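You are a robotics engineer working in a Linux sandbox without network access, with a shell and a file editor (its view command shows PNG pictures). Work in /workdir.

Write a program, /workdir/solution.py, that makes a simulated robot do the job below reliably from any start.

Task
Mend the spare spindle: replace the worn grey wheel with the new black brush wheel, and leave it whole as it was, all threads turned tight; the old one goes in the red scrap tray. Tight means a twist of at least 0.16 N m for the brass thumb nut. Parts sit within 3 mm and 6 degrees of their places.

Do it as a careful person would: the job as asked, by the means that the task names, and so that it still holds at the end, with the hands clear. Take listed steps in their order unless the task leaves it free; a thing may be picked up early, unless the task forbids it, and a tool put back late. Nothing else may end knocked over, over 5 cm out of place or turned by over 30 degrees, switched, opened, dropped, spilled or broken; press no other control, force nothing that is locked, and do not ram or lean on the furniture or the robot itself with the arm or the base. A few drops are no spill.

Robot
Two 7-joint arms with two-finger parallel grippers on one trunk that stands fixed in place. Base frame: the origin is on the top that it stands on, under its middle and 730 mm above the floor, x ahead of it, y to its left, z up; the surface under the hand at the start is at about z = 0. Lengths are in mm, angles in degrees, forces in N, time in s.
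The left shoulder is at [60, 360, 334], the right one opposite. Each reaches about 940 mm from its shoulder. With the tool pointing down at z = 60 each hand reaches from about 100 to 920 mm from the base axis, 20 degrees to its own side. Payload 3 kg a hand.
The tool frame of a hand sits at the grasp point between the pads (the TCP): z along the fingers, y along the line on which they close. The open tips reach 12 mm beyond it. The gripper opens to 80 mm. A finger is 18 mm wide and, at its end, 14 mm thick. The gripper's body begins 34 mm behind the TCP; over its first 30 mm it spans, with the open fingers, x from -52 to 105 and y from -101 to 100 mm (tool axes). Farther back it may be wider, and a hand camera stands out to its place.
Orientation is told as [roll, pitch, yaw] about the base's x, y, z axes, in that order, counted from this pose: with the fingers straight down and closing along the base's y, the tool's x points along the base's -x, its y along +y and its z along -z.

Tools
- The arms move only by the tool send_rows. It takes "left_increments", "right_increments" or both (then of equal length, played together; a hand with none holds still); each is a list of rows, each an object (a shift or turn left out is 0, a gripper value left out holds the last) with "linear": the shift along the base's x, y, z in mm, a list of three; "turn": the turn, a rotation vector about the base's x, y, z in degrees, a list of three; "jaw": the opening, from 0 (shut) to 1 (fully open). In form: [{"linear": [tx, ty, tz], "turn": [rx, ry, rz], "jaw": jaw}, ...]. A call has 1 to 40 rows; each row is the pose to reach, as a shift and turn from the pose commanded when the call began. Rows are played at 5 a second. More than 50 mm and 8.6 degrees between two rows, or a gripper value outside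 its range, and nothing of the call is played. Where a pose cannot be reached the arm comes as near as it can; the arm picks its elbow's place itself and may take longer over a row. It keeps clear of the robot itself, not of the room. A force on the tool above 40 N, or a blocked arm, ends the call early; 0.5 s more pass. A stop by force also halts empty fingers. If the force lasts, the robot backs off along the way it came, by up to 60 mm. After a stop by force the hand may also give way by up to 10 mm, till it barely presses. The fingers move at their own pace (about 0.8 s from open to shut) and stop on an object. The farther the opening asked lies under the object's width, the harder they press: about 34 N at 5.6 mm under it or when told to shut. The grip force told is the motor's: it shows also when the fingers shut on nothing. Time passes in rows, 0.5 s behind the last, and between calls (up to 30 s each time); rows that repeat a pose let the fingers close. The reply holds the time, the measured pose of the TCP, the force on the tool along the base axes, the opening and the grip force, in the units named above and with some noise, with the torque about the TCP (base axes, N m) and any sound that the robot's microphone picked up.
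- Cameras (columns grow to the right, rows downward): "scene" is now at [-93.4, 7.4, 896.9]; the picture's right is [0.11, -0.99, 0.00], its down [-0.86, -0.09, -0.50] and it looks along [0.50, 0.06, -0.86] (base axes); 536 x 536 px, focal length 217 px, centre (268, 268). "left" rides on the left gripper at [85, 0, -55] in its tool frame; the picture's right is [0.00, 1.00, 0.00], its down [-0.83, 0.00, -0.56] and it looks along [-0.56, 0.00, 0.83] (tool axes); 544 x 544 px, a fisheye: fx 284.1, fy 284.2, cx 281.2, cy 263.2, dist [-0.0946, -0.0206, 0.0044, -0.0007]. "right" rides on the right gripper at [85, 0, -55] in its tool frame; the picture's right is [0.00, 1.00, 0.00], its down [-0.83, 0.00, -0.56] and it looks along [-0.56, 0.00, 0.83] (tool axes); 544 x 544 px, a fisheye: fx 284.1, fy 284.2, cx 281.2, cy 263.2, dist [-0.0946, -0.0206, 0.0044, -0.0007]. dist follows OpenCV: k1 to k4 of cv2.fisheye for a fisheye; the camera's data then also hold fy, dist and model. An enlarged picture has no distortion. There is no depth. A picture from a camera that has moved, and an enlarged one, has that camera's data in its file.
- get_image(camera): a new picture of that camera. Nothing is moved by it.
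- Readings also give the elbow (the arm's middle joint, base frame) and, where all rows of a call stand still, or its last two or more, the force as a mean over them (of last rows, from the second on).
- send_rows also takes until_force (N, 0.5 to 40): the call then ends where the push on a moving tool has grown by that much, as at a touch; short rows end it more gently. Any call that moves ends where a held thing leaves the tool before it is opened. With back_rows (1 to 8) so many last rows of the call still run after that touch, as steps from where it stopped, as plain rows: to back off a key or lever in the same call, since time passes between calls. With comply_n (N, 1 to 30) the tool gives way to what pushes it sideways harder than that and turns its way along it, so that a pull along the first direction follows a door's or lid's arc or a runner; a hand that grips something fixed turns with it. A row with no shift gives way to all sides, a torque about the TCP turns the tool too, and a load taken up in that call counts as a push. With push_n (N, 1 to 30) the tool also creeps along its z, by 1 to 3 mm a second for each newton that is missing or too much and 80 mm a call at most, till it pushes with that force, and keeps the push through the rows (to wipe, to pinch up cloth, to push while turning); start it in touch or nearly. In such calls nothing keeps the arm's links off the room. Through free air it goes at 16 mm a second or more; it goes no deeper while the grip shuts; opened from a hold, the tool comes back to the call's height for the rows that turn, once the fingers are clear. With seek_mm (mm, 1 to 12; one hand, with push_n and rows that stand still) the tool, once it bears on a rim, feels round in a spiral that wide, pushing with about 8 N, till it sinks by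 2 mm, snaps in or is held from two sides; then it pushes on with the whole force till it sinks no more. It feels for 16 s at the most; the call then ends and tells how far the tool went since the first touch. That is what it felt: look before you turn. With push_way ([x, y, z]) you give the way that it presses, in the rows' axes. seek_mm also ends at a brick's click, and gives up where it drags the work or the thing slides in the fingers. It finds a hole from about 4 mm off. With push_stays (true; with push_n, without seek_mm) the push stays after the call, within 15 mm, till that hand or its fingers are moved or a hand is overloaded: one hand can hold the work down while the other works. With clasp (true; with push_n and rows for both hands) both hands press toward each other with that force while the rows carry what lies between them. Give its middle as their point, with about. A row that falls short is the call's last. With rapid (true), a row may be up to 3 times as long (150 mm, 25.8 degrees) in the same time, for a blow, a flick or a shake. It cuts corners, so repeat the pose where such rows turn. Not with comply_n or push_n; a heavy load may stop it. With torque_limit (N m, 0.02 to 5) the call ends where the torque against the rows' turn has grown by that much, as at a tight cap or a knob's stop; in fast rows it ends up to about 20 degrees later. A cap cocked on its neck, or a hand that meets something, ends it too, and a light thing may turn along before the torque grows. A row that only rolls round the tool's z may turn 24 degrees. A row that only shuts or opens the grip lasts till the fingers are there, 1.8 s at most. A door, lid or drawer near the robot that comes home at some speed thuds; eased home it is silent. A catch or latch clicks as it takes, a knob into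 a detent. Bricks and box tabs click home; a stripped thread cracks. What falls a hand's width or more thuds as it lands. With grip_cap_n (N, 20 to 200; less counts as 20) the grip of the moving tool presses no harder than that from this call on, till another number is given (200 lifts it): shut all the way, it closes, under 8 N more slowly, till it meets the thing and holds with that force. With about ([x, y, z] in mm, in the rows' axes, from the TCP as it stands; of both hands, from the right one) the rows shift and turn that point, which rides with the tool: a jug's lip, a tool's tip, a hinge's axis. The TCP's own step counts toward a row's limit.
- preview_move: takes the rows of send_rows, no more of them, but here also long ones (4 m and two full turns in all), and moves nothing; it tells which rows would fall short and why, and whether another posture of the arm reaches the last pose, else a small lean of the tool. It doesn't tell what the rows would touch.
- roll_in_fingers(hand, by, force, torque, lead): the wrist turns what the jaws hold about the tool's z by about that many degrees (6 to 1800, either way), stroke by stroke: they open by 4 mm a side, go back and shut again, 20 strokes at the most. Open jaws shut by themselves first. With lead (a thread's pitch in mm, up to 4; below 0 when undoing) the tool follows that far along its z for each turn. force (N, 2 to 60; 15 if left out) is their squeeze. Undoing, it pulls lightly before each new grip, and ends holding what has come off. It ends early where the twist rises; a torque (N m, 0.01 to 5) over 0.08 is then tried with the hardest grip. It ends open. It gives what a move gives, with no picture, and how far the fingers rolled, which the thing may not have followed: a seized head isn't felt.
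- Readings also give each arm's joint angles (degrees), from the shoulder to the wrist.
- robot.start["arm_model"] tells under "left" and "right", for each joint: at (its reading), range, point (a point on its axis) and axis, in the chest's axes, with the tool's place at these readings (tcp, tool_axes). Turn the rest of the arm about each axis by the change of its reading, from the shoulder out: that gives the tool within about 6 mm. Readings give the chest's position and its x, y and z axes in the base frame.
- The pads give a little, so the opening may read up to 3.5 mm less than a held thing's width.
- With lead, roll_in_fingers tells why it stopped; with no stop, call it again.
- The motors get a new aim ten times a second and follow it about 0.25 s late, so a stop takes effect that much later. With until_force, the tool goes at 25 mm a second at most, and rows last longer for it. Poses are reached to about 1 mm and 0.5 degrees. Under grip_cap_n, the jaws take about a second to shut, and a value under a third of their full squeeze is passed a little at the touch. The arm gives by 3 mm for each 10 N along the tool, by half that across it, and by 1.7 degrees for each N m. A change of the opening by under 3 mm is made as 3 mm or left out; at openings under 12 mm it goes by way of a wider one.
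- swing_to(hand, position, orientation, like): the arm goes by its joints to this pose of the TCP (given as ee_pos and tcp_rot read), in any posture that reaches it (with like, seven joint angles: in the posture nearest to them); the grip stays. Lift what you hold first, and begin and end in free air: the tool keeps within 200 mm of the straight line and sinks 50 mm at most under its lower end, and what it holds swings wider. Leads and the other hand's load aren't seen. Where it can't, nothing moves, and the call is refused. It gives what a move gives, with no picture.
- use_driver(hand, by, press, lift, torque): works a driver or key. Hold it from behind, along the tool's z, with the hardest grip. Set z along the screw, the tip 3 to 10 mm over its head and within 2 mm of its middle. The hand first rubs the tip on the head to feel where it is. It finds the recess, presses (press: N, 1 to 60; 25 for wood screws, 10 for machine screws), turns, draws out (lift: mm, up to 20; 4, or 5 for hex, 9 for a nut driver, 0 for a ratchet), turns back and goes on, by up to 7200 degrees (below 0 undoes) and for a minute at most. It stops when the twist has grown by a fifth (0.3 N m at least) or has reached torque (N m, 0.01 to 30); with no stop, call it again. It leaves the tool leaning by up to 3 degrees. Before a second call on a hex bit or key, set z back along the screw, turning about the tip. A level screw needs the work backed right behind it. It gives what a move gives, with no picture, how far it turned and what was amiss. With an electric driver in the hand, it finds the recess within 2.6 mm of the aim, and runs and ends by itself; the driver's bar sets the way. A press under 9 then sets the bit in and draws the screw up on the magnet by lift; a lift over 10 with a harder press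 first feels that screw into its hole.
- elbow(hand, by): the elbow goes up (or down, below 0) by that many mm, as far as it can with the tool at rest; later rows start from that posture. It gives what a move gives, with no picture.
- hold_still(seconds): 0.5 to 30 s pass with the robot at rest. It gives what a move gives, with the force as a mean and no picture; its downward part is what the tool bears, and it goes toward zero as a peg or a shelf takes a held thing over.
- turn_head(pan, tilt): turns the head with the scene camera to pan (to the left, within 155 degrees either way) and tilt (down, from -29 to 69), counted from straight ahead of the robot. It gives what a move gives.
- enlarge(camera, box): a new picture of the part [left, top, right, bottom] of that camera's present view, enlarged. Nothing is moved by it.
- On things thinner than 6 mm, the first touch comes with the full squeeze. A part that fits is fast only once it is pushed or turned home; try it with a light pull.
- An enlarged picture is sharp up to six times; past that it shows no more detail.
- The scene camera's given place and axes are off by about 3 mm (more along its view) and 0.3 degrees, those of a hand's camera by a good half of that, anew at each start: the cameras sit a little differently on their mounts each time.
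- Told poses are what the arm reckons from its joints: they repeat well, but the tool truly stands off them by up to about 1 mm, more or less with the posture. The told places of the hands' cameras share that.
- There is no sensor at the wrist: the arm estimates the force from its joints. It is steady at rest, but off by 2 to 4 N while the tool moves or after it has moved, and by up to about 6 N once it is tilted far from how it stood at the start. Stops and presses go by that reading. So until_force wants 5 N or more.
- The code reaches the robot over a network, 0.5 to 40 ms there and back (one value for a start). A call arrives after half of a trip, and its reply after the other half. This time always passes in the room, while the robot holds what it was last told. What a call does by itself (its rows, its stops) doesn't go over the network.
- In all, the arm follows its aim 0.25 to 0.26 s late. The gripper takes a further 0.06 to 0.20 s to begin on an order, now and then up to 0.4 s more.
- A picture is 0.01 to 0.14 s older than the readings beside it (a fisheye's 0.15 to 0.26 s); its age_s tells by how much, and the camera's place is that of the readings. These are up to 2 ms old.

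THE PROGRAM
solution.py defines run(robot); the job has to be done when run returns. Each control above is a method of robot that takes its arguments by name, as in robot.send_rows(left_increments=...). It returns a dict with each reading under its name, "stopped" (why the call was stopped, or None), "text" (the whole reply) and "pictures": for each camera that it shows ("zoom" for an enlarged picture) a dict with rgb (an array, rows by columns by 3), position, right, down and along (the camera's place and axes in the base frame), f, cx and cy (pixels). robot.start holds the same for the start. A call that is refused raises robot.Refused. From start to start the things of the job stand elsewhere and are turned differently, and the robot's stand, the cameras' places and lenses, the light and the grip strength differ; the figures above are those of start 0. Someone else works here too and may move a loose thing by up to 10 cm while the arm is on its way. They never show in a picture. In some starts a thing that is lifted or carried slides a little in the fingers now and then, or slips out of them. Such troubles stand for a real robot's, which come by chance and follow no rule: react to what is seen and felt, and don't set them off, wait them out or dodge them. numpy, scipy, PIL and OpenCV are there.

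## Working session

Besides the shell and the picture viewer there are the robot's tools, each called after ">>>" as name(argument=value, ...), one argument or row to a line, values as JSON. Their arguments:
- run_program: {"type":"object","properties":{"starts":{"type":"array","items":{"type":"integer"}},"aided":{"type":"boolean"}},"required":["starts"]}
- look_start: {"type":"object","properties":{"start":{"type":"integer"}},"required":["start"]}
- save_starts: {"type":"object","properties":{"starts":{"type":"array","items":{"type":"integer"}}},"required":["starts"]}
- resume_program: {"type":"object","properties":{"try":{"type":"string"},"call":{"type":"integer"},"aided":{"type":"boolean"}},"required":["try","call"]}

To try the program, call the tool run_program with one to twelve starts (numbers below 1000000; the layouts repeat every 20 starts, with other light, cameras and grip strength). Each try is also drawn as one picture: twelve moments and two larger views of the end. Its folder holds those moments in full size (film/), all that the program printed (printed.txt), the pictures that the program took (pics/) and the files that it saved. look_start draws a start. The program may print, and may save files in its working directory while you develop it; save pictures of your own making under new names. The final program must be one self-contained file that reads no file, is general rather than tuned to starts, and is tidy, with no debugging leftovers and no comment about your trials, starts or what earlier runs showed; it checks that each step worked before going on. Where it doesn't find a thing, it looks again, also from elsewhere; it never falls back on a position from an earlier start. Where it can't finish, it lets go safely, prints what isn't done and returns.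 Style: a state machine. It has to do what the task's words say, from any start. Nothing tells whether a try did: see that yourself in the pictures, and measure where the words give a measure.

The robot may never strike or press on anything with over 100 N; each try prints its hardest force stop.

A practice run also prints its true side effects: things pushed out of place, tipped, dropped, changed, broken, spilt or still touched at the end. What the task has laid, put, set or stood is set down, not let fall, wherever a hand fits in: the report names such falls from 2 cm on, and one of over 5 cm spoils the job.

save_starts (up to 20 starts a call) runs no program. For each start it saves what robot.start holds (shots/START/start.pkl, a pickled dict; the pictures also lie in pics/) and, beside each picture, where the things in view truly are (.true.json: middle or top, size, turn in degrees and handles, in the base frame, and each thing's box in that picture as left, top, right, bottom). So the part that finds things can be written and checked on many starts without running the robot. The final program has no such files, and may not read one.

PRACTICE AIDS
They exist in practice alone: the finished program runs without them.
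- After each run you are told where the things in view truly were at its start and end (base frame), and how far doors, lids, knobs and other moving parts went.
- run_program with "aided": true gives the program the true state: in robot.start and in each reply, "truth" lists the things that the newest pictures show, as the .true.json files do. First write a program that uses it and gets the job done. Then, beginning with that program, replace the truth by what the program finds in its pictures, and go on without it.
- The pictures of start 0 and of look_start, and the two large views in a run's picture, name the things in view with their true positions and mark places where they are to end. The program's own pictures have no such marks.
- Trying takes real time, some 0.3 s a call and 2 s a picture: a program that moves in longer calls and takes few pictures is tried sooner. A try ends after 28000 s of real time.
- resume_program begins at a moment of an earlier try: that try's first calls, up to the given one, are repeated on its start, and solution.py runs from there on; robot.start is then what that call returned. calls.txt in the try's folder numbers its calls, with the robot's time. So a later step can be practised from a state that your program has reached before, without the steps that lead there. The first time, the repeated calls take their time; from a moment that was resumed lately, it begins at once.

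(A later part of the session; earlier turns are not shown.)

```bash
cd /workdir && wc -l src/*.py dev/*.py && cat src/a_facts.py src/b_vision.py
```

```text
   169 src/a_facts.py
   313 src/b_vision.py
   311 src/c_plan.py
   211 src/d_hand.py
   584 src/e_job.py
     7 dev/ana.py
    60 dev/dbg.py
    19 dev/e1.py
    24 dev/e10.py
    26 dev/e2.py
    54 dev/e3.py
    13 dev/e4.py
    62 dev/e5.py
    23 dev/e6.py
    21 dev/e7.py
    43 dev/e8.py
    11 dev/e9.py
     7 dev/env.py
    19 dev/gdata.py
    48 dev/kin.py
    60 dev/lib.py
    12 dev/mont.py
     7 dev/nth.py
    13 dev/shots.py
     7 dev/t1.py
    17 dev/tgauge.py
    28 dev/tplan.py
     7 dev/tru.py
    14 dev/tsurvey.py
    61 dev/x_drop.py
  2251 total
"""Mend the spare spindle: the worn grey wheel goes in the scrap tray, the black one takes its place.

Lengths are in mm, angles in degrees, forces in N, and places in the robot's base frame.
"""
import itertools
from collections import Counter
from dataclasses import dataclass, field

import cv2
import numpy as np
from scipy import ndimage, optimize, signal
from scipy.spatial.distance import cdist
from scipy.spatial.transform import Rotation


# ---------------------------------------------------------------------------- the things of the job

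@dataclass(frozen=True)
class Colour:
    """A colour as logarithms of red/green, blue/green and brightness, less those of the table."""
    mean: tuple
    spread: tuple
    glares: bool = False


TABLE = Colour((0.0, 0.0, 0.0), (0.06, 0.08, 2.0))
BRASS = Colour((0.33, -0.85, 0.1), (0.2, 0.42, 1.0), glares=True)
STEEL = Colour((0.12, 0.13, 0.6), (0.08, 0.1, 0.9), glares=True)
ZINC = Colour((0.15, 0.08, 0.2), (0.08, 0.1, 0.5), glares=True)
WOOD = Colour((0.34, -0.21, 0.22), (0.1, 0.13, 0.5), glares=True)
CALICO = Colour((0.15, 0.04, 0.48), (0.08, 0.1, 0.35), glares=True)
RED = Colour((0.64, 0.1, -0.18), (0.25, 0.15, 0.6))
BROWN_BRISTLE = Colour((0.58, -0.2, -0.8), (0.18, 0.18, 0.5))
GREY_BRISTLE = Colour((0.16, 0.07, -0.38), (0.1, 0.12, 0.45))
BLACK_BRISTLE = Colour((0.14, 0.12, -1.05), (0.12, 0.15, 0.4))

LEAN = 47.0                     # leaning so far, the hand's body passes beside the shaft
LEAN_RANGE = (-25.0, 52.0)      # within this, the hand's body clears the table
DISC_RADIUS, BOSS_RADIUS, BORE_RADIUS, HUB_HEIGHT = 49.0, 12.0, 6.5, 12.0


@dataclass(frozen=True)
class Part:
    """A round part with a bore. The fingers hold its hub. Under that, a wheel has a disc and the nut a boss."""
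    name: str
    height: float
    hub: float          # radius
    hub_colour: Colour
    grip: float         # height of the TCP over the part's top while it is held
    lean: float = LEAN
    disc_colour: Colour = None
    boss: bool = False

    @property
    def radius(self):
        return DISC_RADIUS if self.disc_colour else self.hub

    @property
    def reversible(self):
        return not (self.disc_colour or self.boss)

    @property
    def hub_height(self):
        return self.height if self.reversible else HUB_HEIGHT

    @property
    def bodies(self):
        """Its cylinders from the top down: radius, colour, and the depths of their faces under the top."""
        bodies = [(self.hub, self.hub_colour, 0.0, self.hub_height)]
        if self.boss:
            bodies.append((BOSS_RADIUS, self.hub_colour, HUB_HEIGHT, self.height))
        if self.disc_colour:
            bodies.append((DISC_RADIUS, self.disc_colour, HUB_HEIGHT, self.height))
            bodies.append((self.hub, self.hub_colour, self.height, self.height))
        return bodies


NUT = Part('brass thumb nut', 17.0, 17.55, BRASS, -3.0, lean=0.0, boss=True)
FLANGE = Part('clamp flange', 9.0, 24.0, STEEL, 7.5)
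MOP = Part('calico mop', 30.0, 21.0, WOOD, 4.5, disc_colour=CALICO)
SPACER = Part('red spacer', 16.0, 15.0, RED, 3.0)
BROWN = Part('brown brush wheel', 30.0, 21.0, WOOD, 4.5, disc_colour=BROWN_BRISTLE)
GREY = Part('worn grey wheel', 30.0, 21.0, ZINC, 4.5, disc_colour=GREY_BRISTLE)
BLACK = Part('black brush wheel', 30.0, 21.0, WOOD, 4.5, disc_colour=BLACK_BRISTLE)
AS_FOUND = [GREY, BROWN, SPACER, MOP, FLANGE, NUT]
MENDED = [BLACK, BROWN, SPACER, MOP, FLANGE, NUT]

SHOULDER_Z, SHAFT_TIP_Z, SHAFT_RADIUS, NUT_TOP_Z, PITCH = 40.0, 166.0, 6.0, 172.6, 1.5
PLATE_HALF, PLATE_HEIGHT = (55.0, 75.0), 16.0
TRAY_HALF, TRAY_HEIGHT, TRAY_FLOOR = 80.0, 30.0, 4.0
LEAFLET_HALF, LEAFLET_DEPTH, LEAFLET_HEIGHT, LEAFLET_SLANT = 210.0, 193.0, 265.0, 134.0

HOVER = 45.0            # over a grip, for a last look
CARRY_Z = 220.0         # a held part clears the shaft
SWING_Z = 340.0         # a swinging hand clears everything on the table


class Trouble(Exception):
    """A step did not work out as it should."""


def seated_top(part):
    """Height of a part's top when it sits on the spindle."""
    if part is NUT:
        return NUT_TOP_Z
    order = AS_FOUND if part is GREY else MENDED
    return SHOULDER_Z + sum(other.height for other in order[:order.index(part) + 1])


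# ---------------------------------------------------------------------------- geometry

UP = np.array([0.0, 0.0, 1.0])
FINGERS_DOWN = np.diag([-1.0, 1.0, -1.0])


def at(xy, z):
    """Points from their places on the table and their heights."""
    xy = np.asarray(xy, float)[..., :2]
    z = np.asarray(z, float)[..., None]
    shape = np.broadcast_shapes(xy.shape[:-1], z.shape[:-1])
    return np.concatenate([np.broadcast_to(xy, shape + (2,)), np.broadcast_to(z, shape + (1,))], -1)


def heading(angle):
    """Level unit vectors."""
    angle = np.radians(angle)
    return np.stack([np.cos(angle), np.sin(angle), np.zeros_like(angle)], -1)


def tool_axes(azimuth, lean):
    """Tool axes, as columns, with the camera's side toward azimuth and the fingers leaning that way."""
    ahead, lean = heading(azimuth), np.radians(lean)
    z = ahead * np.sin(lean) - UP * np.cos(lean)
    x = ahead * np.cos(lean) + UP * np.sin(lean)
    return np.stack([x, np.cross(z, x), z], -1)


def about_up(angle):
    """The matrix of a turn round the upright."""
    return Rotation.from_euler('z', angle, degrees=True).as_matrix()


def turn_between(start, end):
    """Rotation vectors, in degrees about the base's axes."""
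    change = end @ np.swapaxes(start, -1, -2)
    return Rotation.from_matrix(change.reshape(-1, 3, 3)).as_rotvec(degrees=True).reshape(change.shape[:-1])


def grip_place(xy, azimuth, lean):
    """Where the TCP stands when the lowest corner of the pads is abreast of an axis at xy."""
    return np.asarray(xy)[..., :2] - 2.5 * lean / LEAN * heading(azimuth)[..., :2]


def lowest_grip(lean):
    """The height of the TCP at which the fingertips just clear the table."""
    return 1.5 + 12.0 * np.cos(np.radians(lean)) + 9.0 * abs(np.sin(np.radians(lean)))


def bearing(vector):
    return np.degrees(np.arctan2(vector[1], vector[0]))


def length(vectors):
    return np.linalg.norm(vectors, axis=-1)


def wrapped(angle):
    return (angle + 180.0) % 360.0 - 180.0


# ---------------------------------------------------------------------------- seeing

class View:
    """A picture and the camera that took it."""

    def __init__(self, picture, shift=0.0):
        self.picture = picture
        self.rgb = picture['rgb'].astype(np.float32)
        self.position = np.array(picture['position']) + shift
        self.axes = np.array([picture['right'], picture['down'], picture['along']])

    def pixels(self, points):
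        """Columns and rows at which points show."""
        picture = self.picture
        x, y, z = np.moveaxis((points - self.position) @ self.axes.T, -1, 0)
        if picture.get('model') == 'fisheye':
            aside = np.hypot(x, y) + 1e-9
            angle = np.arctan2(aside, z)
            scale = angle * np.polyval([*picture['dist'][::-1], 1.0], np.minimum(angle, 1.3) ** 2) / aside
        else:
            scale = 1.0 / np.maximum(z, 1e-3)
        return np.stack([picture['cx'] + picture['f'] * x * scale,
                         picture['cy'] + picture.get('fy', picture['f']) * y * scale], -1)

    def grain(self, point):
        """How many mm of a level plane one pixel covers there."""
        corners = self.pixels(point + np.array([[0.0, 0.0, 0.0], [1.0, 0.0, 0.0], [0.0, 1.0, 0.0]]))
        return abs(np.linalg.det(corners[1:] - corners[0]) + 1e-9) ** -0.5

    def sample(self, image, points):
        """The values of an image of this view at a table of points; 0 where they are out of view."""
        where = np.clip(self.pixels(points) - 0.5, -9.0, 9999.0).astype(np.float32)
        return cv2.remap(image, where, None, cv2.INTER_LINEAR)

    def box_round(self, centre, half):
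        """The square of this picture that shows a level square round a point."""
        corners = self.pixels(centre + half * np.array([[1, 1, 0], [1, -1, 0], [-1, 1, 0], [-1, -1, 0]]))
        size = min(self.rgb.shape[:2])
        side = float(np.clip(np.ptp(corners, axis=0).max(), size / 6, size * 0.7))
        left, top = np.clip(self.pixels(centre) - side / 2, 0, size - side - 1)
        return [int(left), int(top), int(left + side), int(top + side)]


class Plan:
    """A level square as a view shows it, drawn to scale: rows along x, columns along y."""

    def __init__(self, view, centre, half, finest):
        grain = view.grain(centre)
        self.step = max(finest, min(0.8 * grain, 4.0 * finest))
        ticks = np.arange(-int(half / self.step), int(half / self.step) + 1) * self.step
        self.points = centre + at(np.stack(np.meshgrid(ticks, ticks, indexing='ij'), -1), 0.0)
        smooth = cv2.GaussianBlur(view.rgb, (0, 0), max(0.5, 0.45 * self.step / grain))
        self.logs = np.log(view.sample(smooth, self.points) + 3.0)
        self.seen = view.sample(np.ones(smooth.shape[:2], np.float32), self.points) > 0.99
        self._tones = None

    @property
    def tones(self):
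        """Colours against the table's, which takes out the light and the camera's cast."""
        if self._tones is None:
            red, green, blue = np.moveaxis(cv2.GaussianBlur(self.logs, (0, 0), 0.8), -1, 0)
            tones = np.stack([red - green, blue - green, green], -1)
            hues = tones[self.seen & (green > 3.3)][:, :2]
            if len(hues) < 100:
                raise Trouble('the place is out of view')
            table = np.median(hues[hues[:, 0] <= np.quantile(hues[:, 0], 0.25)], 0)
            for _ in range(4):
                near = length((hues - table) / TABLE.spread[:2]) < 1.0
                table = hues[near].mean(0) if near.any() else table
            tones[..., :2] -= table
            weight = self.seen * np.exp(-0.5 * length(tones[..., :2] / TABLE.spread[:2]) ** 4) + 1e-6
            reach = int(110.0 / self.step) | 1
            tones[..., 2] -= cv2.blur(weight * green, (reach, reach)) / cv2.blur(weight, (reach, reach))
            self._tones = tones
        return self._tones

    def like(self, colour):
        """From 0 to 1: how like this colour each point is."""
        like = np.exp(-0.35 * length((self.tones - colour.mean) / colour.spread) ** 2)
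        glare = 0.8 * colour.glares * np.clip((np.exp(self.logs[..., 0]) - 238.0) / 14.0, 0.0, 1.0)
        return self.seen * np.maximum(like, glare)

    def table(self):
        return np.clip((self.like(TABLE) - 0.3) / 0.35, 0.0, 1.0).astype(np.float32)

    def _polar(self, radius):
        ticks = np.arange(-int(radius / self.step) - 3, int(radius / self.step) + 4) * self.step
        offsets = ticks[:, None] + 1j * ticks[None, :]
        return np.abs(offsets), np.angle(offsets)

    def zone(self, values, inner, outer):
        """The mean of the values in a ring round each point."""
        distance, _ = self._polar(outer)
        ring = (distance >= inner) & (distance <= outer)
        return signal.fftconvolve(values, ring / ring.sum(), 'same')

    def rings(self, radii):
        """From 0 to 1 for each radius: how much of such a circle round each point is an edge."""
        along_x, along_y = (ndimage.gaussian_filter(self.logs, (1, 1, 0), order) for order in ((1, 0, 0), (0, 1, 0)))
        slope = along_x + 1j * along_y
        edges = (slope ** 2).sum(-1) / ((np.abs(slope) ** 2).sum(-1) + 0.03 ** 2)
        edges *= ndimage.binary_erosion(self.seen, iterations=3)
        for radius in radii:
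            distance, angle = self._polar(radius)
            ring = np.exp(-0.5 * ((distance - radius) / (0.7 * self.step)) ** 2)
            yield signal.fftconvolve(edges, ring * np.exp(-2j * angle) / ring.sum(), 'same').real

    def best(self, scores, centre, reach, allowed=None):
        """The highest peak of the scores that is within reach of the centre and allowed, and its point."""
        scores = np.where(length(self.points[..., :2] - centre[:2]) <= reach, scores, -np.inf)
        peaks = scores == ndimage.maximum_filter(scores, 9)
        order = np.argsort(-scores[peaks])[:200]
        scores, points = scores[peaks][order], self.points[peaks][order]
        if allowed:
            scores = np.where(allowed(points), scores, 0.0)
        return scores.max(), points[scores.argmax()]


def spot_part(view, part, centre, reach, allowed=None):
    """Seeks a part that lies flat with its top at the centre's height, by outline and colours: score and place."""
    plan = Plan(view, centre, reach + part.radius + 25.0, 0.7)
    outline, bore = plan.rings((part.hub, BORE_RADIUS))
    marks = [0.6 * outline + 0.4 * bore, plan.zone(plan.like(part.hub_colour), BORE_RADIUS + 2.0, part.hub - 2.0)]
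    if part.disc_colour:
        marks.append(plan.zone(plan.like(part.disc_colour), part.hub + 8.0, DISC_RADIUS - 7.0))
    else:
        marks.append(0.25 + plan.zone(plan.table(), part.hub + 8.0, part.hub + 16.0))
    scores = np.prod(np.clip(marks, 0.0, 1.0), 0) ** (1 / 3) * np.clip(marks[0] / 0.45, 0.0, 1.0)
    return plan.best(scores, centre, reach, allowed)


def spot_patch(view, part, centre, reach, allowed=None):
    """Seeks a part that lies anyhow, as a patch of its colours and its size: score and place."""
    plan = Plan(view, centre, reach + part.radius + 25.0, 0.7)
    like = np.clip(np.max([plan.like(body[1]) for body in part.bodies], 0) / 0.6, 0.0, 1.0) * (1.0 - plan.table())
    size = np.hypot(part.radius, part.height / 2) + 2.0
    edge_on = sum(2.0 * radius * (lower - upper) for radius, _, upper, lower in part.bodies)
    filled = np.clip(plan.zone(like, 0.0, size) * np.pi * size ** 2 / edge_on, 0.0, 1.0)
    alone = np.clip(1.0 - 2.5 * plan.zone(like, size + 3.0, size + 15.0), 0.0, 1.0)
    return plan.best(filled * alone * (0.8 + 0.2 * plan.zone(like, 0.0, size / 2)), centre, reach, allowed)


def spot_spindle(view, centre, reach, allowed=None):
    """Seeks the nut on top of the mop, with the table round that: score and place."""
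    nut = Plan(view, at(centre, NUT_TOP_Z), reach + 90.0, 1.5)
    mop = Plan(view, at(centre, seated_top(MOP) - HUB_HEIGHT), reach + 90.0, nut.step)
    marks = [0.2 + next(nut.rings((NUT.hub,))), nut.zone(nut.like(BRASS), BORE_RADIUS + 2.0, NUT.hub - 2.0),
             next(mop.rings((DISC_RADIUS,))), mop.zone(mop.like(CALICO), 36.0, DISC_RADIUS - 3.0),
             1.5 * mop.zone(mop.table(), DISC_RADIUS + 6.0, DISC_RADIUS + 30.0)]
    return nut.best(np.prod(np.clip(marks, 0.0, 1.0), 0) ** 0.25, centre, reach, allowed)


def spot_tray(view, centre, reach):
    """Seeks the red square, of which a part may be hidden: score, place and yaw."""
    plan = Plan(view, centre, reach + 130.0, 2.5)
    red = np.clip((plan.tones[..., 0] - 0.35) / 0.2, 0.0, 1.0) * (plan.tones[..., 1] > -0.15)
    evidence = red * plan.seen - plan.table()
    ticks = np.arange(-int(145.0 / plan.step), int(145.0 / plan.step) + 1) * plan.step
    offsets = at(np.stack(np.meshgrid(ticks, ticks, indexing='ij'), -1), 0.0)
    found = []
    for yaw in np.arange(-45.0, 45.0, 5.0):
        out = np.maximum(np.abs(offsets @ heading(yaw)), np.abs(offsets @ heading(yaw + 90.0))) - TRAY_HALF
        inside, outside = (out < 0.0) & (out > -20.0), (out > 6.0) & (out < 22.0)
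        marks = [signal.fftconvolve(evidence, band / band.sum(), 'same') for band in (inside, outside)]
        found.append((*plan.best(np.sqrt(np.maximum(marks[0], 0.0) * np.maximum(-marks[1], 0.0)), centre, reach), yaw))
    return max(found, key=lambda entry: entry[0])


def spot_table(view):
    """The table's far, left and right edges, and the leaflet's foot and yaw (None if it is not seen)."""
    plan = Plan(view, np.array([400.0, -100.0, 0.0]), 850.0, 5.0)
    table = plan.table()
    pieces, _ = ndimage.label(ndimage.binary_opening(table > 0.5, iterations=2))
    sizes = np.bincount(pieces.ravel())
    top = plan.points[(sizes[pieces] > 0.25 * sizes[1:].max()) & (pieces > 0)]
    ahead = top[top[:, 0] > 250.0]
    edges = np.quantile(ahead[:, 0], 0.998), np.quantile(ahead[:, 1], 0.998), np.quantile(ahead[:, 1], 0.002)

    def table_at(feet, yaw, spots):
        """How much table shows at spots given as (back from the foot, across, up)."""
        points = at(feet, 0.0)[:, None] + np.array(spots) @ np.array([heading(yaw), heading(yaw + 90.0), UP])
        behind = view.position + (points - view.position) * view.position[2] / (view.position[2] - points[..., 2:])
        cells = (behind - plan.points[0, 0]) / plan.step
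        return cv2.remap(table, cells[..., 1::-1].astype(np.float32), None, cv2.INTER_LINEAR).mean(1)

    slant, across = LEAFLET_SLANT / LEAFLET_HEIGHT, np.linspace(-1.0, 1.0, 15) * (LEAFLET_HALF - 8.0)
    face = [(slant * up, side, up) for up in (6.0, 15.0) for side in across]
    face += [(slant * up, side, up) for up in (30.0, 50.0, 70.0, 90.0) for side in across[[0, -1]]]
    front = [(back, side, 0.0) for back in (-7.0, -16.0) for side in across]
    flanks = [(slant * up, way * (LEAFLET_HALF + out), up) for up in (0.0, 15.0, 30.0, 50.0) for way in (-1, 1)
              for out in (8.0, 20.0)]
    feet = np.stack([a.ravel() for a in np.meshgrid(np.arange(250.0, edges[0] - 80.0, 5.0),
                                                    np.arange(edges[2], edges[1], 8.0))], 1)
    best = (0.45, None, 0.0)
    for yaw in np.arange(-45.0, 46.0, 3.0):
        scores = (table_at(feet, yaw, front) + table_at(feet, yaw, flanks)) / 2 - 1.5 * table_at(feet, yaw, face)
        best = max(best, (scores.max(), feet[scores.argmax()], yaw), key=lambda entry: entry[0])
    return edges, best[1:]


def gauge_top(view, part, guess, reach, rises=(0.0,), bore=True):
    """Measures the middle of a part's top from the edges of hub and bore: (share of edge found, point).

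    It lies within reach of the guess, and is sought at these heights over it. Its distance from the camera comes
    from its size.
    """
    circles = (part.hub, BORE_RADIUS) if bore else (part.hub,)

    def at_rise(rise):
        centre = guess + rise * UP
        plan = Plan(view, centre, reach + part.hub + 4.0, 0.4)
        return plan.best(sum(plan.rings(circles)), centre, reach)

    top = max(map(at_rise, rises), key=lambda entry: entry[0])[1]
    smooth = cv2.GaussianBlur(view.rgb, (0, 0), 0.8) / 100.0
    spokes = np.tile(heading(np.arange(0.0, 360.0, 4.0)), (len(circles), 1))
    radii = np.repeat(circles, len(spokes) // len(circles))
    slack = max(0.12, 0.5 * view.grain(top)) + 0.2 * (part is NUT) * (radii == part.hub)
    for window in (1.5, 0.8):
        steps = np.linspace(-window, window, 31)
        points = top + (radii[:, None] + steps)[..., None] * spokes[:, None]
        contrast = length(np.gradient(ndimage.gaussian_filter1d(view.sample(smooth, points), 1.0, axis=1), axis=1))
        peak = contrast.argmax(1)
        clear = (peak > 0) & (peak < len(steps) - 1) & (contrast.max(1) > 0.04 * window / 15 / view.grain(top) / 3)
        rays = points[np.arange(len(peak)), peak] - view.position

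        def misfit(middle):
            edge = view.position + rays * (middle[2] - view.position[2]) / rays[:, 2:]
            return ((length(edge - middle) - radii) / slack)[clear]

        if clear.sum() < 20:
            return 0.0, top
        top = optimize.least_squares(misfit, top, loss='cauchy').x
    return np.sum(np.abs(misfit(top)) < 1.5) / len(radii), top


def along_ray(view, points, z):
    """The points at height z that show where these do."""
    return view.position + (points - view.position) * (z - view.position[2]) / (points[..., 2:] - view.position[2])


def shows_boss(view, top):
    """From 0 to 1: how clearly a nut that lies flat shows the boss of its underside."""
    plan = Plan(view, top, NUT.hub + 12.0, 0.3)
    return plan.best(next(plan.rings((BOSS_RADIUS,))), top, 4.0)[0]


def meeting_point(views, points):
    """Where the lines of sight to these points come nearest to each other."""
    rays = [(point - view.position) / length(point - view.position) for view, point in zip(views, points)]
    across = [np.eye(3) - np.outer(ray, ray) for ray in rays]
    return np.linalg.solve(sum(across), sum(matrix @ point for matrix, point in zip(across, points)))


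def fit_pose(views, part, guess):
    """How a part lies near the guess, from its outline in several views: score, the hub's middle, and its axis."""
    plans = [Plan(view, guess, part.radius + 40.0, part.radius / 50.0) for view in views]
    evidence = [[(np.clip(plan.like(body[1]) / 0.5, 0.0, 1.0) - plan.table() - 0.15).astype(np.float32)
                 for body in part.bodies] for plan in plans]
    circle = heading(np.arange(0.0, 360.0, 15.0))

    def cover(pose):
        """The evidence under the part as drawn into each view, and the area that it covers."""
        turn = Rotation.from_rotvec([*pose[3:], 0.0], degrees=True).as_matrix()
        axis, rim = turn[:, 2], circle @ turn.T
        top = pose[:3] + axis * part.hub_height / 2
        shapes = [np.vstack([top - depth * axis + radius * rim for depth in depths])
                  for radius, _, *depths in part.bodies]
        total = area = 0.0
        for view, plan, maps in zip(views, plans, evidence):
            drawn = np.zeros(plan.seen.shape, np.uint8)
            for index in range(len(shapes))[::-1 if (view.position - top) @ axis > 0.0 else 1]:
                cells = (along_ray(view, shapes[index], guess[2]) - plan.points[0, 0])[:, 1::-1] / plan.step
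                cv2.fillConvexPoly(drawn, cv2.convexHull((16 * cells).astype(np.int32)), index + 1, shift=4)
            total += sum(values[drawn == index + 1].sum() for index, values in enumerate(maps)) * plan.step ** 2
            area += np.count_nonzero(drawn) * plan.step ** 2
        return total, area

    def refine(pose, rounds):
        corners = pose + np.vstack([np.zeros(5), np.diag([3.0, 3.0, 4.0, 15.0, 15.0])])
        return optimize.minimize(lambda trial: -cover(trial)[0], pose, method='Nelder-Mead',
                                 options={'initial_simplex': corners, 'maxfev': rounds})

    middle = meeting_point(views, [spot_patch(view, part, guess, 30.0)[1] for view in views])
    middle = at(middle, np.clip(middle[2], 4.0, NUT_TOP_Z))
    turns = [np.zeros(2)] + [tilt * heading(way)[:2] for tilt in (45.0, 90.0, 135.0) for way in range(0, 360, 45)]
    fits = []
    for turn in turns + [np.array([180.0, 0.0])]:
        axis = Rotation.from_rotvec([*turn, 0.0], degrees=True).apply(UP)
        fits.append(refine(np.r_[middle + axis * (part.height - part.hub_height) / 2, turn], 50))
    fits = [refine(fit.x, 250) for fit in sorted(fits, key=lambda fit: fit.fun)[:5]]
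    pose = min(fits, key=lambda fit: fit.fun).x
    total, area = cover(pose)
    return total / max(area, 1.0), pose[:3], Rotation.from_rotvec([*pose[3:], 0.0], degrees=True).apply(UP)


def sight_axis(sightings):
    """From the nut's top as seen in several poses: where its axis is, and how the camera is off on its mount.

    A sighting is a view, the tool's axes and the point seen. All lines of sight have to meet at the nut's height.
    """
    def misfit(unknown):
        gaps = []
        for view, tool, point in sightings:
            shift = tool @ unknown[2:]
            gaps += [*(along_ray(view, point, NUT_TOP_Z - shift[2]) + shift)[:2] - unknown[:2],
                     0.3 * (point[2] + shift[2] - NUT_TOP_Z)]
        return gaps

    unknown = optimize.least_squares(misfit, np.r_[sightings[0][2][:2], 0.0, 0.0, 0.0]).x
    return unknown[:2], unknown[2:]
```

```bash
cd /workdir && cat src/c_plan.py
```

```text
# ---------------------------------------------------------------------------- the arms' reach

class Arm:
    """Kinematics of one arm, for many postures at once."""

    HAND = np.array(            # balls in the tool frame: x, y, z, radius
        [[0, y, -6, 10] for y in (-47, -30, 30, 47)] + [[0, y, -62, 34] for y in (-72, -36, 0, 36, 72)]
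        + [[-38, 0, -60, 24], [94, 0, -64, 24], [58, 0, -80, 18]]
        + [[0, 0, z, 48] for z in (-125, -170, -215, -260)], float)
    LINKS = [(3, 4, 0.0, 70), (3, 4, 0.25, 65), (3, 4, 0.5, 65), (3, 4, 0.75, 65), (3, 4, 1.0, 62),
             (4, 6, 0.5, 55)]   # balls between two joints: from, to, share of the way, radius
    WRIST_BULGE = 60.0
    REST = np.array([0.0, -48.0, 0.0, 108.0, 0.0, 105.0, 0.0])

    def __init__(self, model, chest):
        self.zero = np.array(model['at'])
        self.low, self.high = np.array(model['range']).T
        self.points = np.array(model['point']) + chest
        self.axes = np.array(model['axis']) / length(model['axis'])[:, None]
        self.tcp = np.array(model['tcp']) + chest
        self.tool = np.array(model['tool_axes']).T
        self.shoulder = self.points[0, :2]
        self.radii = np.r_[self.HAND[:, 3], [link[3] for link in self.LINKS], 55, 55]

    def forward(self, joints):
        """TCP, tool axes, and a point and the axis of each joint."""
        turn, shift = np.tile(np.eye(3), (len(joints), 1, 1)), np.zeros((len(joints), 3))
        points, axes = [], []
        for point, axis, angle in zip(self.points, self.axes, (joints - self.zero).T):
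            points.append(turn @ point + shift)
            axes.append(turn @ axis)
            turn = turn @ Rotation.from_rotvec(angle[:, None] * axis, degrees=True).as_matrix()
            shift = points[-1] - turn @ point
        return turn @ self.tcp + shift, turn @ self.tool, np.stack(points, 1), np.stack(axes, 1)

    def solve(self, joints, position, tool, rounds, stiff=None):
        """The nearest joint angles for these poses, and by how many mm they miss them."""
        lever = 300.0
        for left in range(rounds, -1, -1):
            tcp, now, points, axes = self.forward(joints)
            error = np.hstack([(position - tcp) / lever, np.radians(turn_between(now, tool))])
            if left == 0:
                return joints, lever * length(error)
            effect = np.concatenate([np.cross(axes, tcp[:, None] - points) / lever, axes], 2)
            if stiff is not None:
                effect[:, stiff] = 0.0
            normal = np.swapaxes(effect, 1, 2) @ effect + 2e-3 * np.eye(6)
            step = np.degrees(effect @ np.linalg.solve(normal, error[..., None]))[..., 0]
            joints = joints + step / np.maximum(1.0, np.abs(step).max(1, keepdims=True) / 25.0)

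    def postures(self, position, tool, swivel):
        """Elbow-up joint angles for these poses, with the upper arm rolled by swivel."""
        joints = np.tile([0.0, 10.0, 0.0, 125.0, 0.0, 55.0, 0.0], (len(position), 1))
        joints[:, 2] = swivel
        wrist = (position - 150.0 * tool[..., 2])[:, :2] - self.shoulder
        joints[:, 0] = np.degrees(np.arctan2(wrist[:, 1], wrist[:, 0])) * np.sign(self.axes[0, 2]) - swivel
        _, now, _, axes = self.forward(joints)
        side = np.einsum('ij,ij->i', np.cross(now[..., 1], tool[..., 1]), axes[:, 6])
        joints[:, 6] = np.degrees(np.arctan2(side, np.einsum('ij,ij->i', now[..., 1], tool[..., 1])))
        joints, _ = self.solve(joints, position, tool, 16, stiff=2)
        middle = (self.low + self.high) / 2
        return middle + wrapped(joints - middle)

    def balls(self, joints):
        """Centres of the balls that wrap the hand, the wrist and the forearm."""
        tcp, tool, points, axes = self.forward(joints)
        hand = tcp[:, None] + np.einsum('nij,kj->nki', tool, self.HAND[:, :3])
        links = [points[:, a] + share * (points[:, b] - points[:, a]) for a, b, share, _ in self.LINKS]
        links += [points[:, 5] + way * self.WRIST_BULGE * axes[:, 5] for way in (-1, 1)]
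        return np.concatenate([hand, np.stack(links, 1)], 1)

    def margin(self, joints):
        return np.minimum(joints - self.low, self.high - joints).min(-1)


def off_post(points, xy, radius, top, bottom=0.0):
    """Distance from an upright cylinder."""
    return beyond(length(points[..., :2] - xy) - radius, np.maximum(points[..., 2] - top, bottom - points[..., 2]))


def off_box(points, xy, yaw, half, top):
    """Distance from a box that stands on the table."""
    offset = points - at(xy, 0.0)
    return beyond(beyond(np.abs(offset @ heading(yaw)) - half[0], np.abs(offset @ heading(yaw + 90.0)) - half[1]),
                  points[..., 2] - top)


def beyond(one, other):
    """Distance from a corner, given the distances beyond its two faces."""
    return np.hypot(np.maximum(one, 0), np.maximum(other, 0)) + np.minimum(np.maximum(one, other), 0)


@dataclass
class Bench:
    """What is known to be where."""
    spindle: np.ndarray = None
    tray: np.ndarray = None
    tray_yaw: float = 0.0
    leaflet: np.ndarray = None          # middle of its front foot
    leaflet_yaw: float = 0.0            # from its front to its back
    far_edge: float = None
    left_edge: float = None
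    right_edge: float = None
    stack: list = field(default_factory=lambda: list(AS_FOUND))
    loose: dict = field(default_factory=dict)       # part: the middle of its top
    taken: list = field(default_factory=list)       # places where something unknown was felt
    kept: list = field(default_factory=list)        # places that a hand will need
    fallen: set = field(default_factory=set)        # loose parts that may not lie flat and the right way up
    false_leads: list = field(default_factory=list)     # a part, and a place where something else looks like it

    mapped = property(lambda self: self.spindle is not None)

    def top_of_stack(self):
        return seated_top(self.stack[-1]) if self.stack else SHOULDER_Z

    def beyond_tray(self, points):
        """How far points lie outside the tray's walls, seen from above."""
        offset = at(points[..., :2] - self.tray, 0.0)
        return np.abs(offset @ heading(self.tray_yaw + np.array([0.0, 90.0])).T).max(-1) - TRAY_HALF

    def in_tray(self, top, part):
        """Whether a part with its top there lies flat on the tray's floor."""
        return self.beyond_tray(top) < 4.0 - part.radius and top[2] < TRAY_FLOOR + part.height + 6.0

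    def off_spindle(self, points):
        gaps = [off_post(points, self.spindle, radius, seated_top(part) - upper)
                for part in self.stack for radius, _, upper, _ in part.bodies[:2]]
        return np.minimum.reduce(gaps + [off_box(points, self.spindle, 0.0, PLATE_HALF, PLATE_HEIGHT),
                                         off_post(points, self.spindle, FLANGE.hub, SHOULDER_Z),
                                         off_post(points, self.spindle, SHAFT_RADIUS, SHAFT_TIP_Z)])

    def off_tray(self, points):
        return beyond(np.abs(self.beyond_tray(points) + 2.0) - 2.0, points[..., 2] - TRAY_HEIGHT)

    def off_leaflet(self, points):
        if self.leaflet is None:
            return np.full(points.shape[:-1], np.inf)
        back = heading(self.leaflet_yaw)
        box = off_box(points, self.leaflet + back[:2] * LEAFLET_DEPTH / 2, self.leaflet_yaw,
                      (LEAFLET_DEPTH / 2, LEAFLET_HALF), LEAFLET_HEIGHT)
        face = (LEAFLET_SLANT * UP - LEAFLET_HEIGHT * back) / np.hypot(LEAFLET_SLANT, LEAFLET_HEIGHT)
        return np.maximum(box, (points - at(self.leaflet, 0.0)) @ face)

    def off_room(self, points):
        """Distance from the walls, the next bench and the leaflet."""
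        walls = np.minimum(self.far_edge - points[..., 0], points[..., 1] - self.right_edge) - 10.0
        return np.minimum.reduce([walls, beyond(self.left_edge - points[..., 1], points[..., 2] - LEAFLET_HEIGHT),
                                  self.off_leaflet(points)])

    def off_things(self, points, but=()):
        """Distance from the spindle, the tray and the loose parts, but for those that are named."""
        gaps = [off_post(points, top[:2], part.radius, max(top[2], 20.0))
                for part, top in self.loose.items() if part not in but]
        gaps += [off_post(points, xy, DISC_RADIUS, TRAY_HEIGHT) for xy in self.taken]
        gaps += [off(points) for name, off in (('spindle', self.off_spindle), ('tray', self.off_tray))
                 if name not in but]
        return np.minimum.reduce(gaps + [np.full(points.shape[:-1], np.inf)])


@dataclass
class Stance:
    """A hand over the table."""
    side: str
    azimuth: float
    lean: float
    place: np.ndarray       # of the TCP, from CARRY_Z up
    joints: np.ndarray
    ease: float = 1.0


class Planner:
    """Rates moves by their ease: 0 is touching or at a joint's stop, 1 is comfortable."""

    EASY_ANGLE, EASY_GAP = 14.0, 25.0
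    BEST_EASE, FAIR_EASE, LEAST_EASE = 1.6, 0.4, 0.15
    MAST = [(75.0, 0.0, 150.0), (25.0, 0.0, np.inf)]        # radius, bottom, top
    ARM_BASE = [(100.0, 0.0, 140.0), (82.0, 0.0, 460.0), (125.0, 240.0, 440.0)]

    def __init__(self, start, bench):
        chest = np.array(start['chest position'])
        self.arms = {side: Arm(start['arm_model'][side], chest) for side in ('left', 'right')}
        self.bench = bench
        self.other_arm = {side: self.arms[other].balls(Arm.REST[None])[0]
                          for side, other in (('left', 'right'), ('right', 'left'))}

    def off_body(self, points):
        posts = [(np.zeros(2), self.MAST)] + [(arm.shoulder, self.ARM_BASE) for arm in self.arms.values()]
        return np.minimum.reduce([off_post(points, xy, radius, top, bottom)
                                  for xy, shape in posts for radius, bottom, top in shape])

    def ease(self, side, joints, but=(), load=0.0):
        """Of postures. The hand may come near the things named in but; load is the radius of what it holds."""
        arm, bench = self.arms[side], self.bench
        balls = arm.balls(joints)
        other = (cdist(balls.reshape(-1, 3), self.other_arm[side]) - arm.radii).min(1)
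        gap = np.minimum.reduce([bench.off_room(balls), bench.off_things(balls, but), self.off_body(balls),
                                 other.reshape(balls.shape[:2])])
        gap = np.minimum((gap - arm.radii).min(1), bench.off_room(balls[:, :4].mean(1)) - load)
        return np.minimum(np.minimum(arm.margin(joints) / self.EASY_ANGLE, gap / self.EASY_GAP), self.BEST_EASE)

    def trace(self, side, joints, path, but=(), load=0.0):
        """Follows poses (positions, tool axes) from these joint angles: their ease, and the last angles."""
        ease = np.inf
        for position, tool in path:
            joints, miss = self.arms[side].solve(joints, position, tool, 4)
            ease = np.minimum(ease, np.minimum(self.ease(side, joints, but, load), 2.0 - miss / 3.0))
        return ease, joints

    def swings(self, side, starts, ends, load):
        """Ease of swings that go straight by the joints. The tool must not stray far or sink."""
        starts, ends = np.broadcast_arrays(starts, ends)
        joints = (starts[:, None] + np.linspace(0.0, 1.0, 20)[:, None] * (ends - starts)[:, None]).reshape(-1, 7)
        tcp = self.arms[side].forward(joints)[0].reshape(len(starts), -1, 3)
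        stray = length(tcp - np.linspace(tcp[:, 0], tcp[:, -1], tcp.shape[1], axis=1)).max(1)
        sink = np.minimum(tcp[:, 0, 2], tcp[:, -1, 2]) - tcp[..., 2].min(1)
        ease = self.ease(side, joints, load=load).reshape(len(starts), -1).min(1)
        return np.where((stray < 175.0) & (sink < 38.0) & (tcp[..., 2].min(1) > SWING_Z - 38.0), ease, -np.inf)

    def route(self, side, start, goal, load=0.0):
        """Postures to swing through, the goal last, so that the arm clears the room. None if there are none."""
        need = min(1.0, *self.ease(side, np.array([start, goal]), load=load)) - 0.1
        if self.swings(side, start[None], goal, load)[0] > need:
            return [goal]
        dice = np.random.default_rng(0)
        vias = dice.dirichlet((1.5, 1.5, 1.0), 250) @ np.array([start, goal, Arm.REST])
        vias += dice.normal(0.0, 12.0, vias.shape)
        vias = vias[self.ease(side, vias, load=load) > 1.0]
        first, last = self.swings(side, start, vias, load) > need, self.swings(side, vias, goal, load) > need
        way = np.abs(vias - start).max(1), np.abs(vias - goal).max(1)
        if (first & last).any():
            return [vias[np.where(first & last, way[0] + way[1], np.inf).argmin()], goal]
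        pairs = np.array(list(itertools.product(vias[first][:15], vias[last][:15]))).reshape(-1, 2, 7)
        clear = pairs[self.swings(side, pairs[:, 0], pairs[:, 1], load) > need] if len(pairs) else []
        return [*clear[0], goal] if len(clear) else None

    def stances(self, sides, xy, z, leans, but=(), near=None, turn=0.0, tilt=0.0):
        """Ways to come down on xy as far as z and to turn or tilt there, the best first, with the joints at SWING_Z.

        Of ways that are alike in ease, those with joint angles near the given ones come first. Beside a shoulder,
        the hand may come in from farther out.
        """
        azimuth, swivel = (a.ravel() for a in np.meshgrid(np.arange(-180.0, 180.0, 10.0), [-35.0, 0.0, 35.0, 70.0]))
        outward = min((xy[:2] - arm.shoulder for arm in self.arms.values()), key=length)
        asides = [np.zeros(2)]
        if length(outward) < 300.0 and 'spindle' not in but and z < CARRY_Z - HOVER:
            asides += [60.0 * (outward / length(outward) + [ahead, 0.0]) for ahead in (0.0, 1.0)]
        found = []
        for side, lean, aside in itertools.product(sides, leans, asides):
            place, tool, depth = grip_place(xy, azimuth, lean), tool_axes(azimuth, lean), max(z, lowest_grip(lean))
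            low = self.arms[side].postures(at(place, depth), tool, swivel)
            rise = [at(place, depth), *np.linspace(at(place, depth + HOVER), at(place + aside, CARRY_Z), 4),
                    at(place + aside, SWING_Z)]
            ease, high = self.trace(side, low, [(position, tool) for position in rise], but)
            if turn or tilt:
                sweep = [(rise[0], tool_axes(azimuth + share * turn, lean + share * tilt))
                         for share in np.linspace(0.0, 1.0, 10)]
                ease = np.minimum(ease, self.trace(side, low, sweep, but)[0])
            cost = np.abs(swivel) / 300.0 + (length(aside) + (0.0 if near is None else length(high - near))) / 400.0
            found += [(ease[i] - cost[i], Stance(side, azimuth[i], lean, place[i] + aside, high[i], ease[i]))
                      for i in np.flatnonzero(ease > self.LEAST_EASE)]
        return [stance for _, stance in sorted(found, key=lambda entry: -entry[0])]

    def tippings(self, part, middle, axis):
        """Stances from which a part is gripped across its axis and, by the hand's tilt, turned toward its top."""
        found = []
        for lean, end in (LEAN_RANGE[::-1], LEAN_RANGE)[:1 if part.disc_colour else 2]:
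            for stance in self.stances(self.arms, middle, middle[2], [lean], (part,), tilt=end - lean):
                off = abs(wrapped(stance.azimuth - bearing(axis * (end - lean))))
                if off <= 6.0 or (part.reversible and off >= 174.0) or axis[2] < -0.95:
                    found.append(stance)
        return sorted(found, key=lambda stance: -min(stance.ease, 1.0))

    def carries(self, stance, part, places, azimuths, z, but=()):
        """Ease of carrying a part from a stance to each of these places and azimuths, and of lowering it there."""
        goal, tool = grip_place(places, azimuths, stance.lean), tool_axes(azimuths, stance.lean)
        path = [(at(stance.place + share * (goal - stance.place), CARRY_Z),
                 tool_axes(stance.azimuth + share * (azimuths - stance.azimuth), stance.lean))
                for share in np.linspace(0.0, 1.0, 9)]
        start = np.tile(stance.joints, (len(goal), 1))
        ease, over = self.trace(stance.side, start, path, ('spindle', part), part.radius)
        for heights in (np.linspace(CARRY_Z, z, 4)[1:], [SWING_Z]):
            leg = [(at(goal, height), tool) for height in heights]
            ease = np.minimum(ease, self.trace(stance.side, over, leg, (part, *but), part.radius)[0])
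        return ease

    def free_places(self, part):
        """Places on the table with room for this part, and how much room they leave."""
        bench = self.bench
        x, y = np.meshgrid(np.arange(150.0, bench.far_edge, 35.0), np.arange(bench.right_edge, bench.left_edge, 35.0))
        points = at(np.stack([x.ravel(), y.ravel()], 1), 0.0)
        room = np.minimum.reduce([bench.off_room(points) - 30.0, self.off_body(at(points, CARRY_Z + 60.0)) - 30.0,
                                  bench.off_things(points, (part,)), bench.beyond_tray(points)]
                                 + [length(points - at(xy, 0.0)) - 35.0 for xy in bench.kept]) - part.radius
        return points[room > 20.0, :2], room[room > 20.0]

    def parkings(self, stance, part):
        """Places and azimuths at which a held part can be set down, the best first.

        Good places are near the spindle and handy for the left arm, and the way there leads over bare table.
        """
        bench, (places, room) = self.bench, self.free_places(part)
        way = at(np.linspace(np.broadcast_to(bench.spindle, places.shape), places, 12), 5.0)
        crossed = np.mean(np.minimum(bench.off_things(way, ('spindle', part)), bench.beyond_tray(way)) < part.radius, 0)
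        reach = length(places - self.arms['left'].shoulder)
        cost = (length(places - bench.spindle) + np.abs(reach - 480.0)) / 500.0 + crossed
        cost -= np.minimum(room, 130.0 if part in bench.fallen else 60.0) / 80.0
        index, turn = (a.ravel() for a in np.meshgrid(np.argsort(cost)[:110], np.arange(-120.0, 121.0, 30.0)))
        ease = self.carries(stance, part, places[index], stance.azimuth + turn, part.height + part.grip)
        order = np.argsort(cost[index] + np.abs(turn) / 400.0 - np.minimum(ease, 1.2))
        return [(places[index[i]], stance.azimuth + turn[i]) for i in order if ease[i] > self.LEAST_EASE]
```

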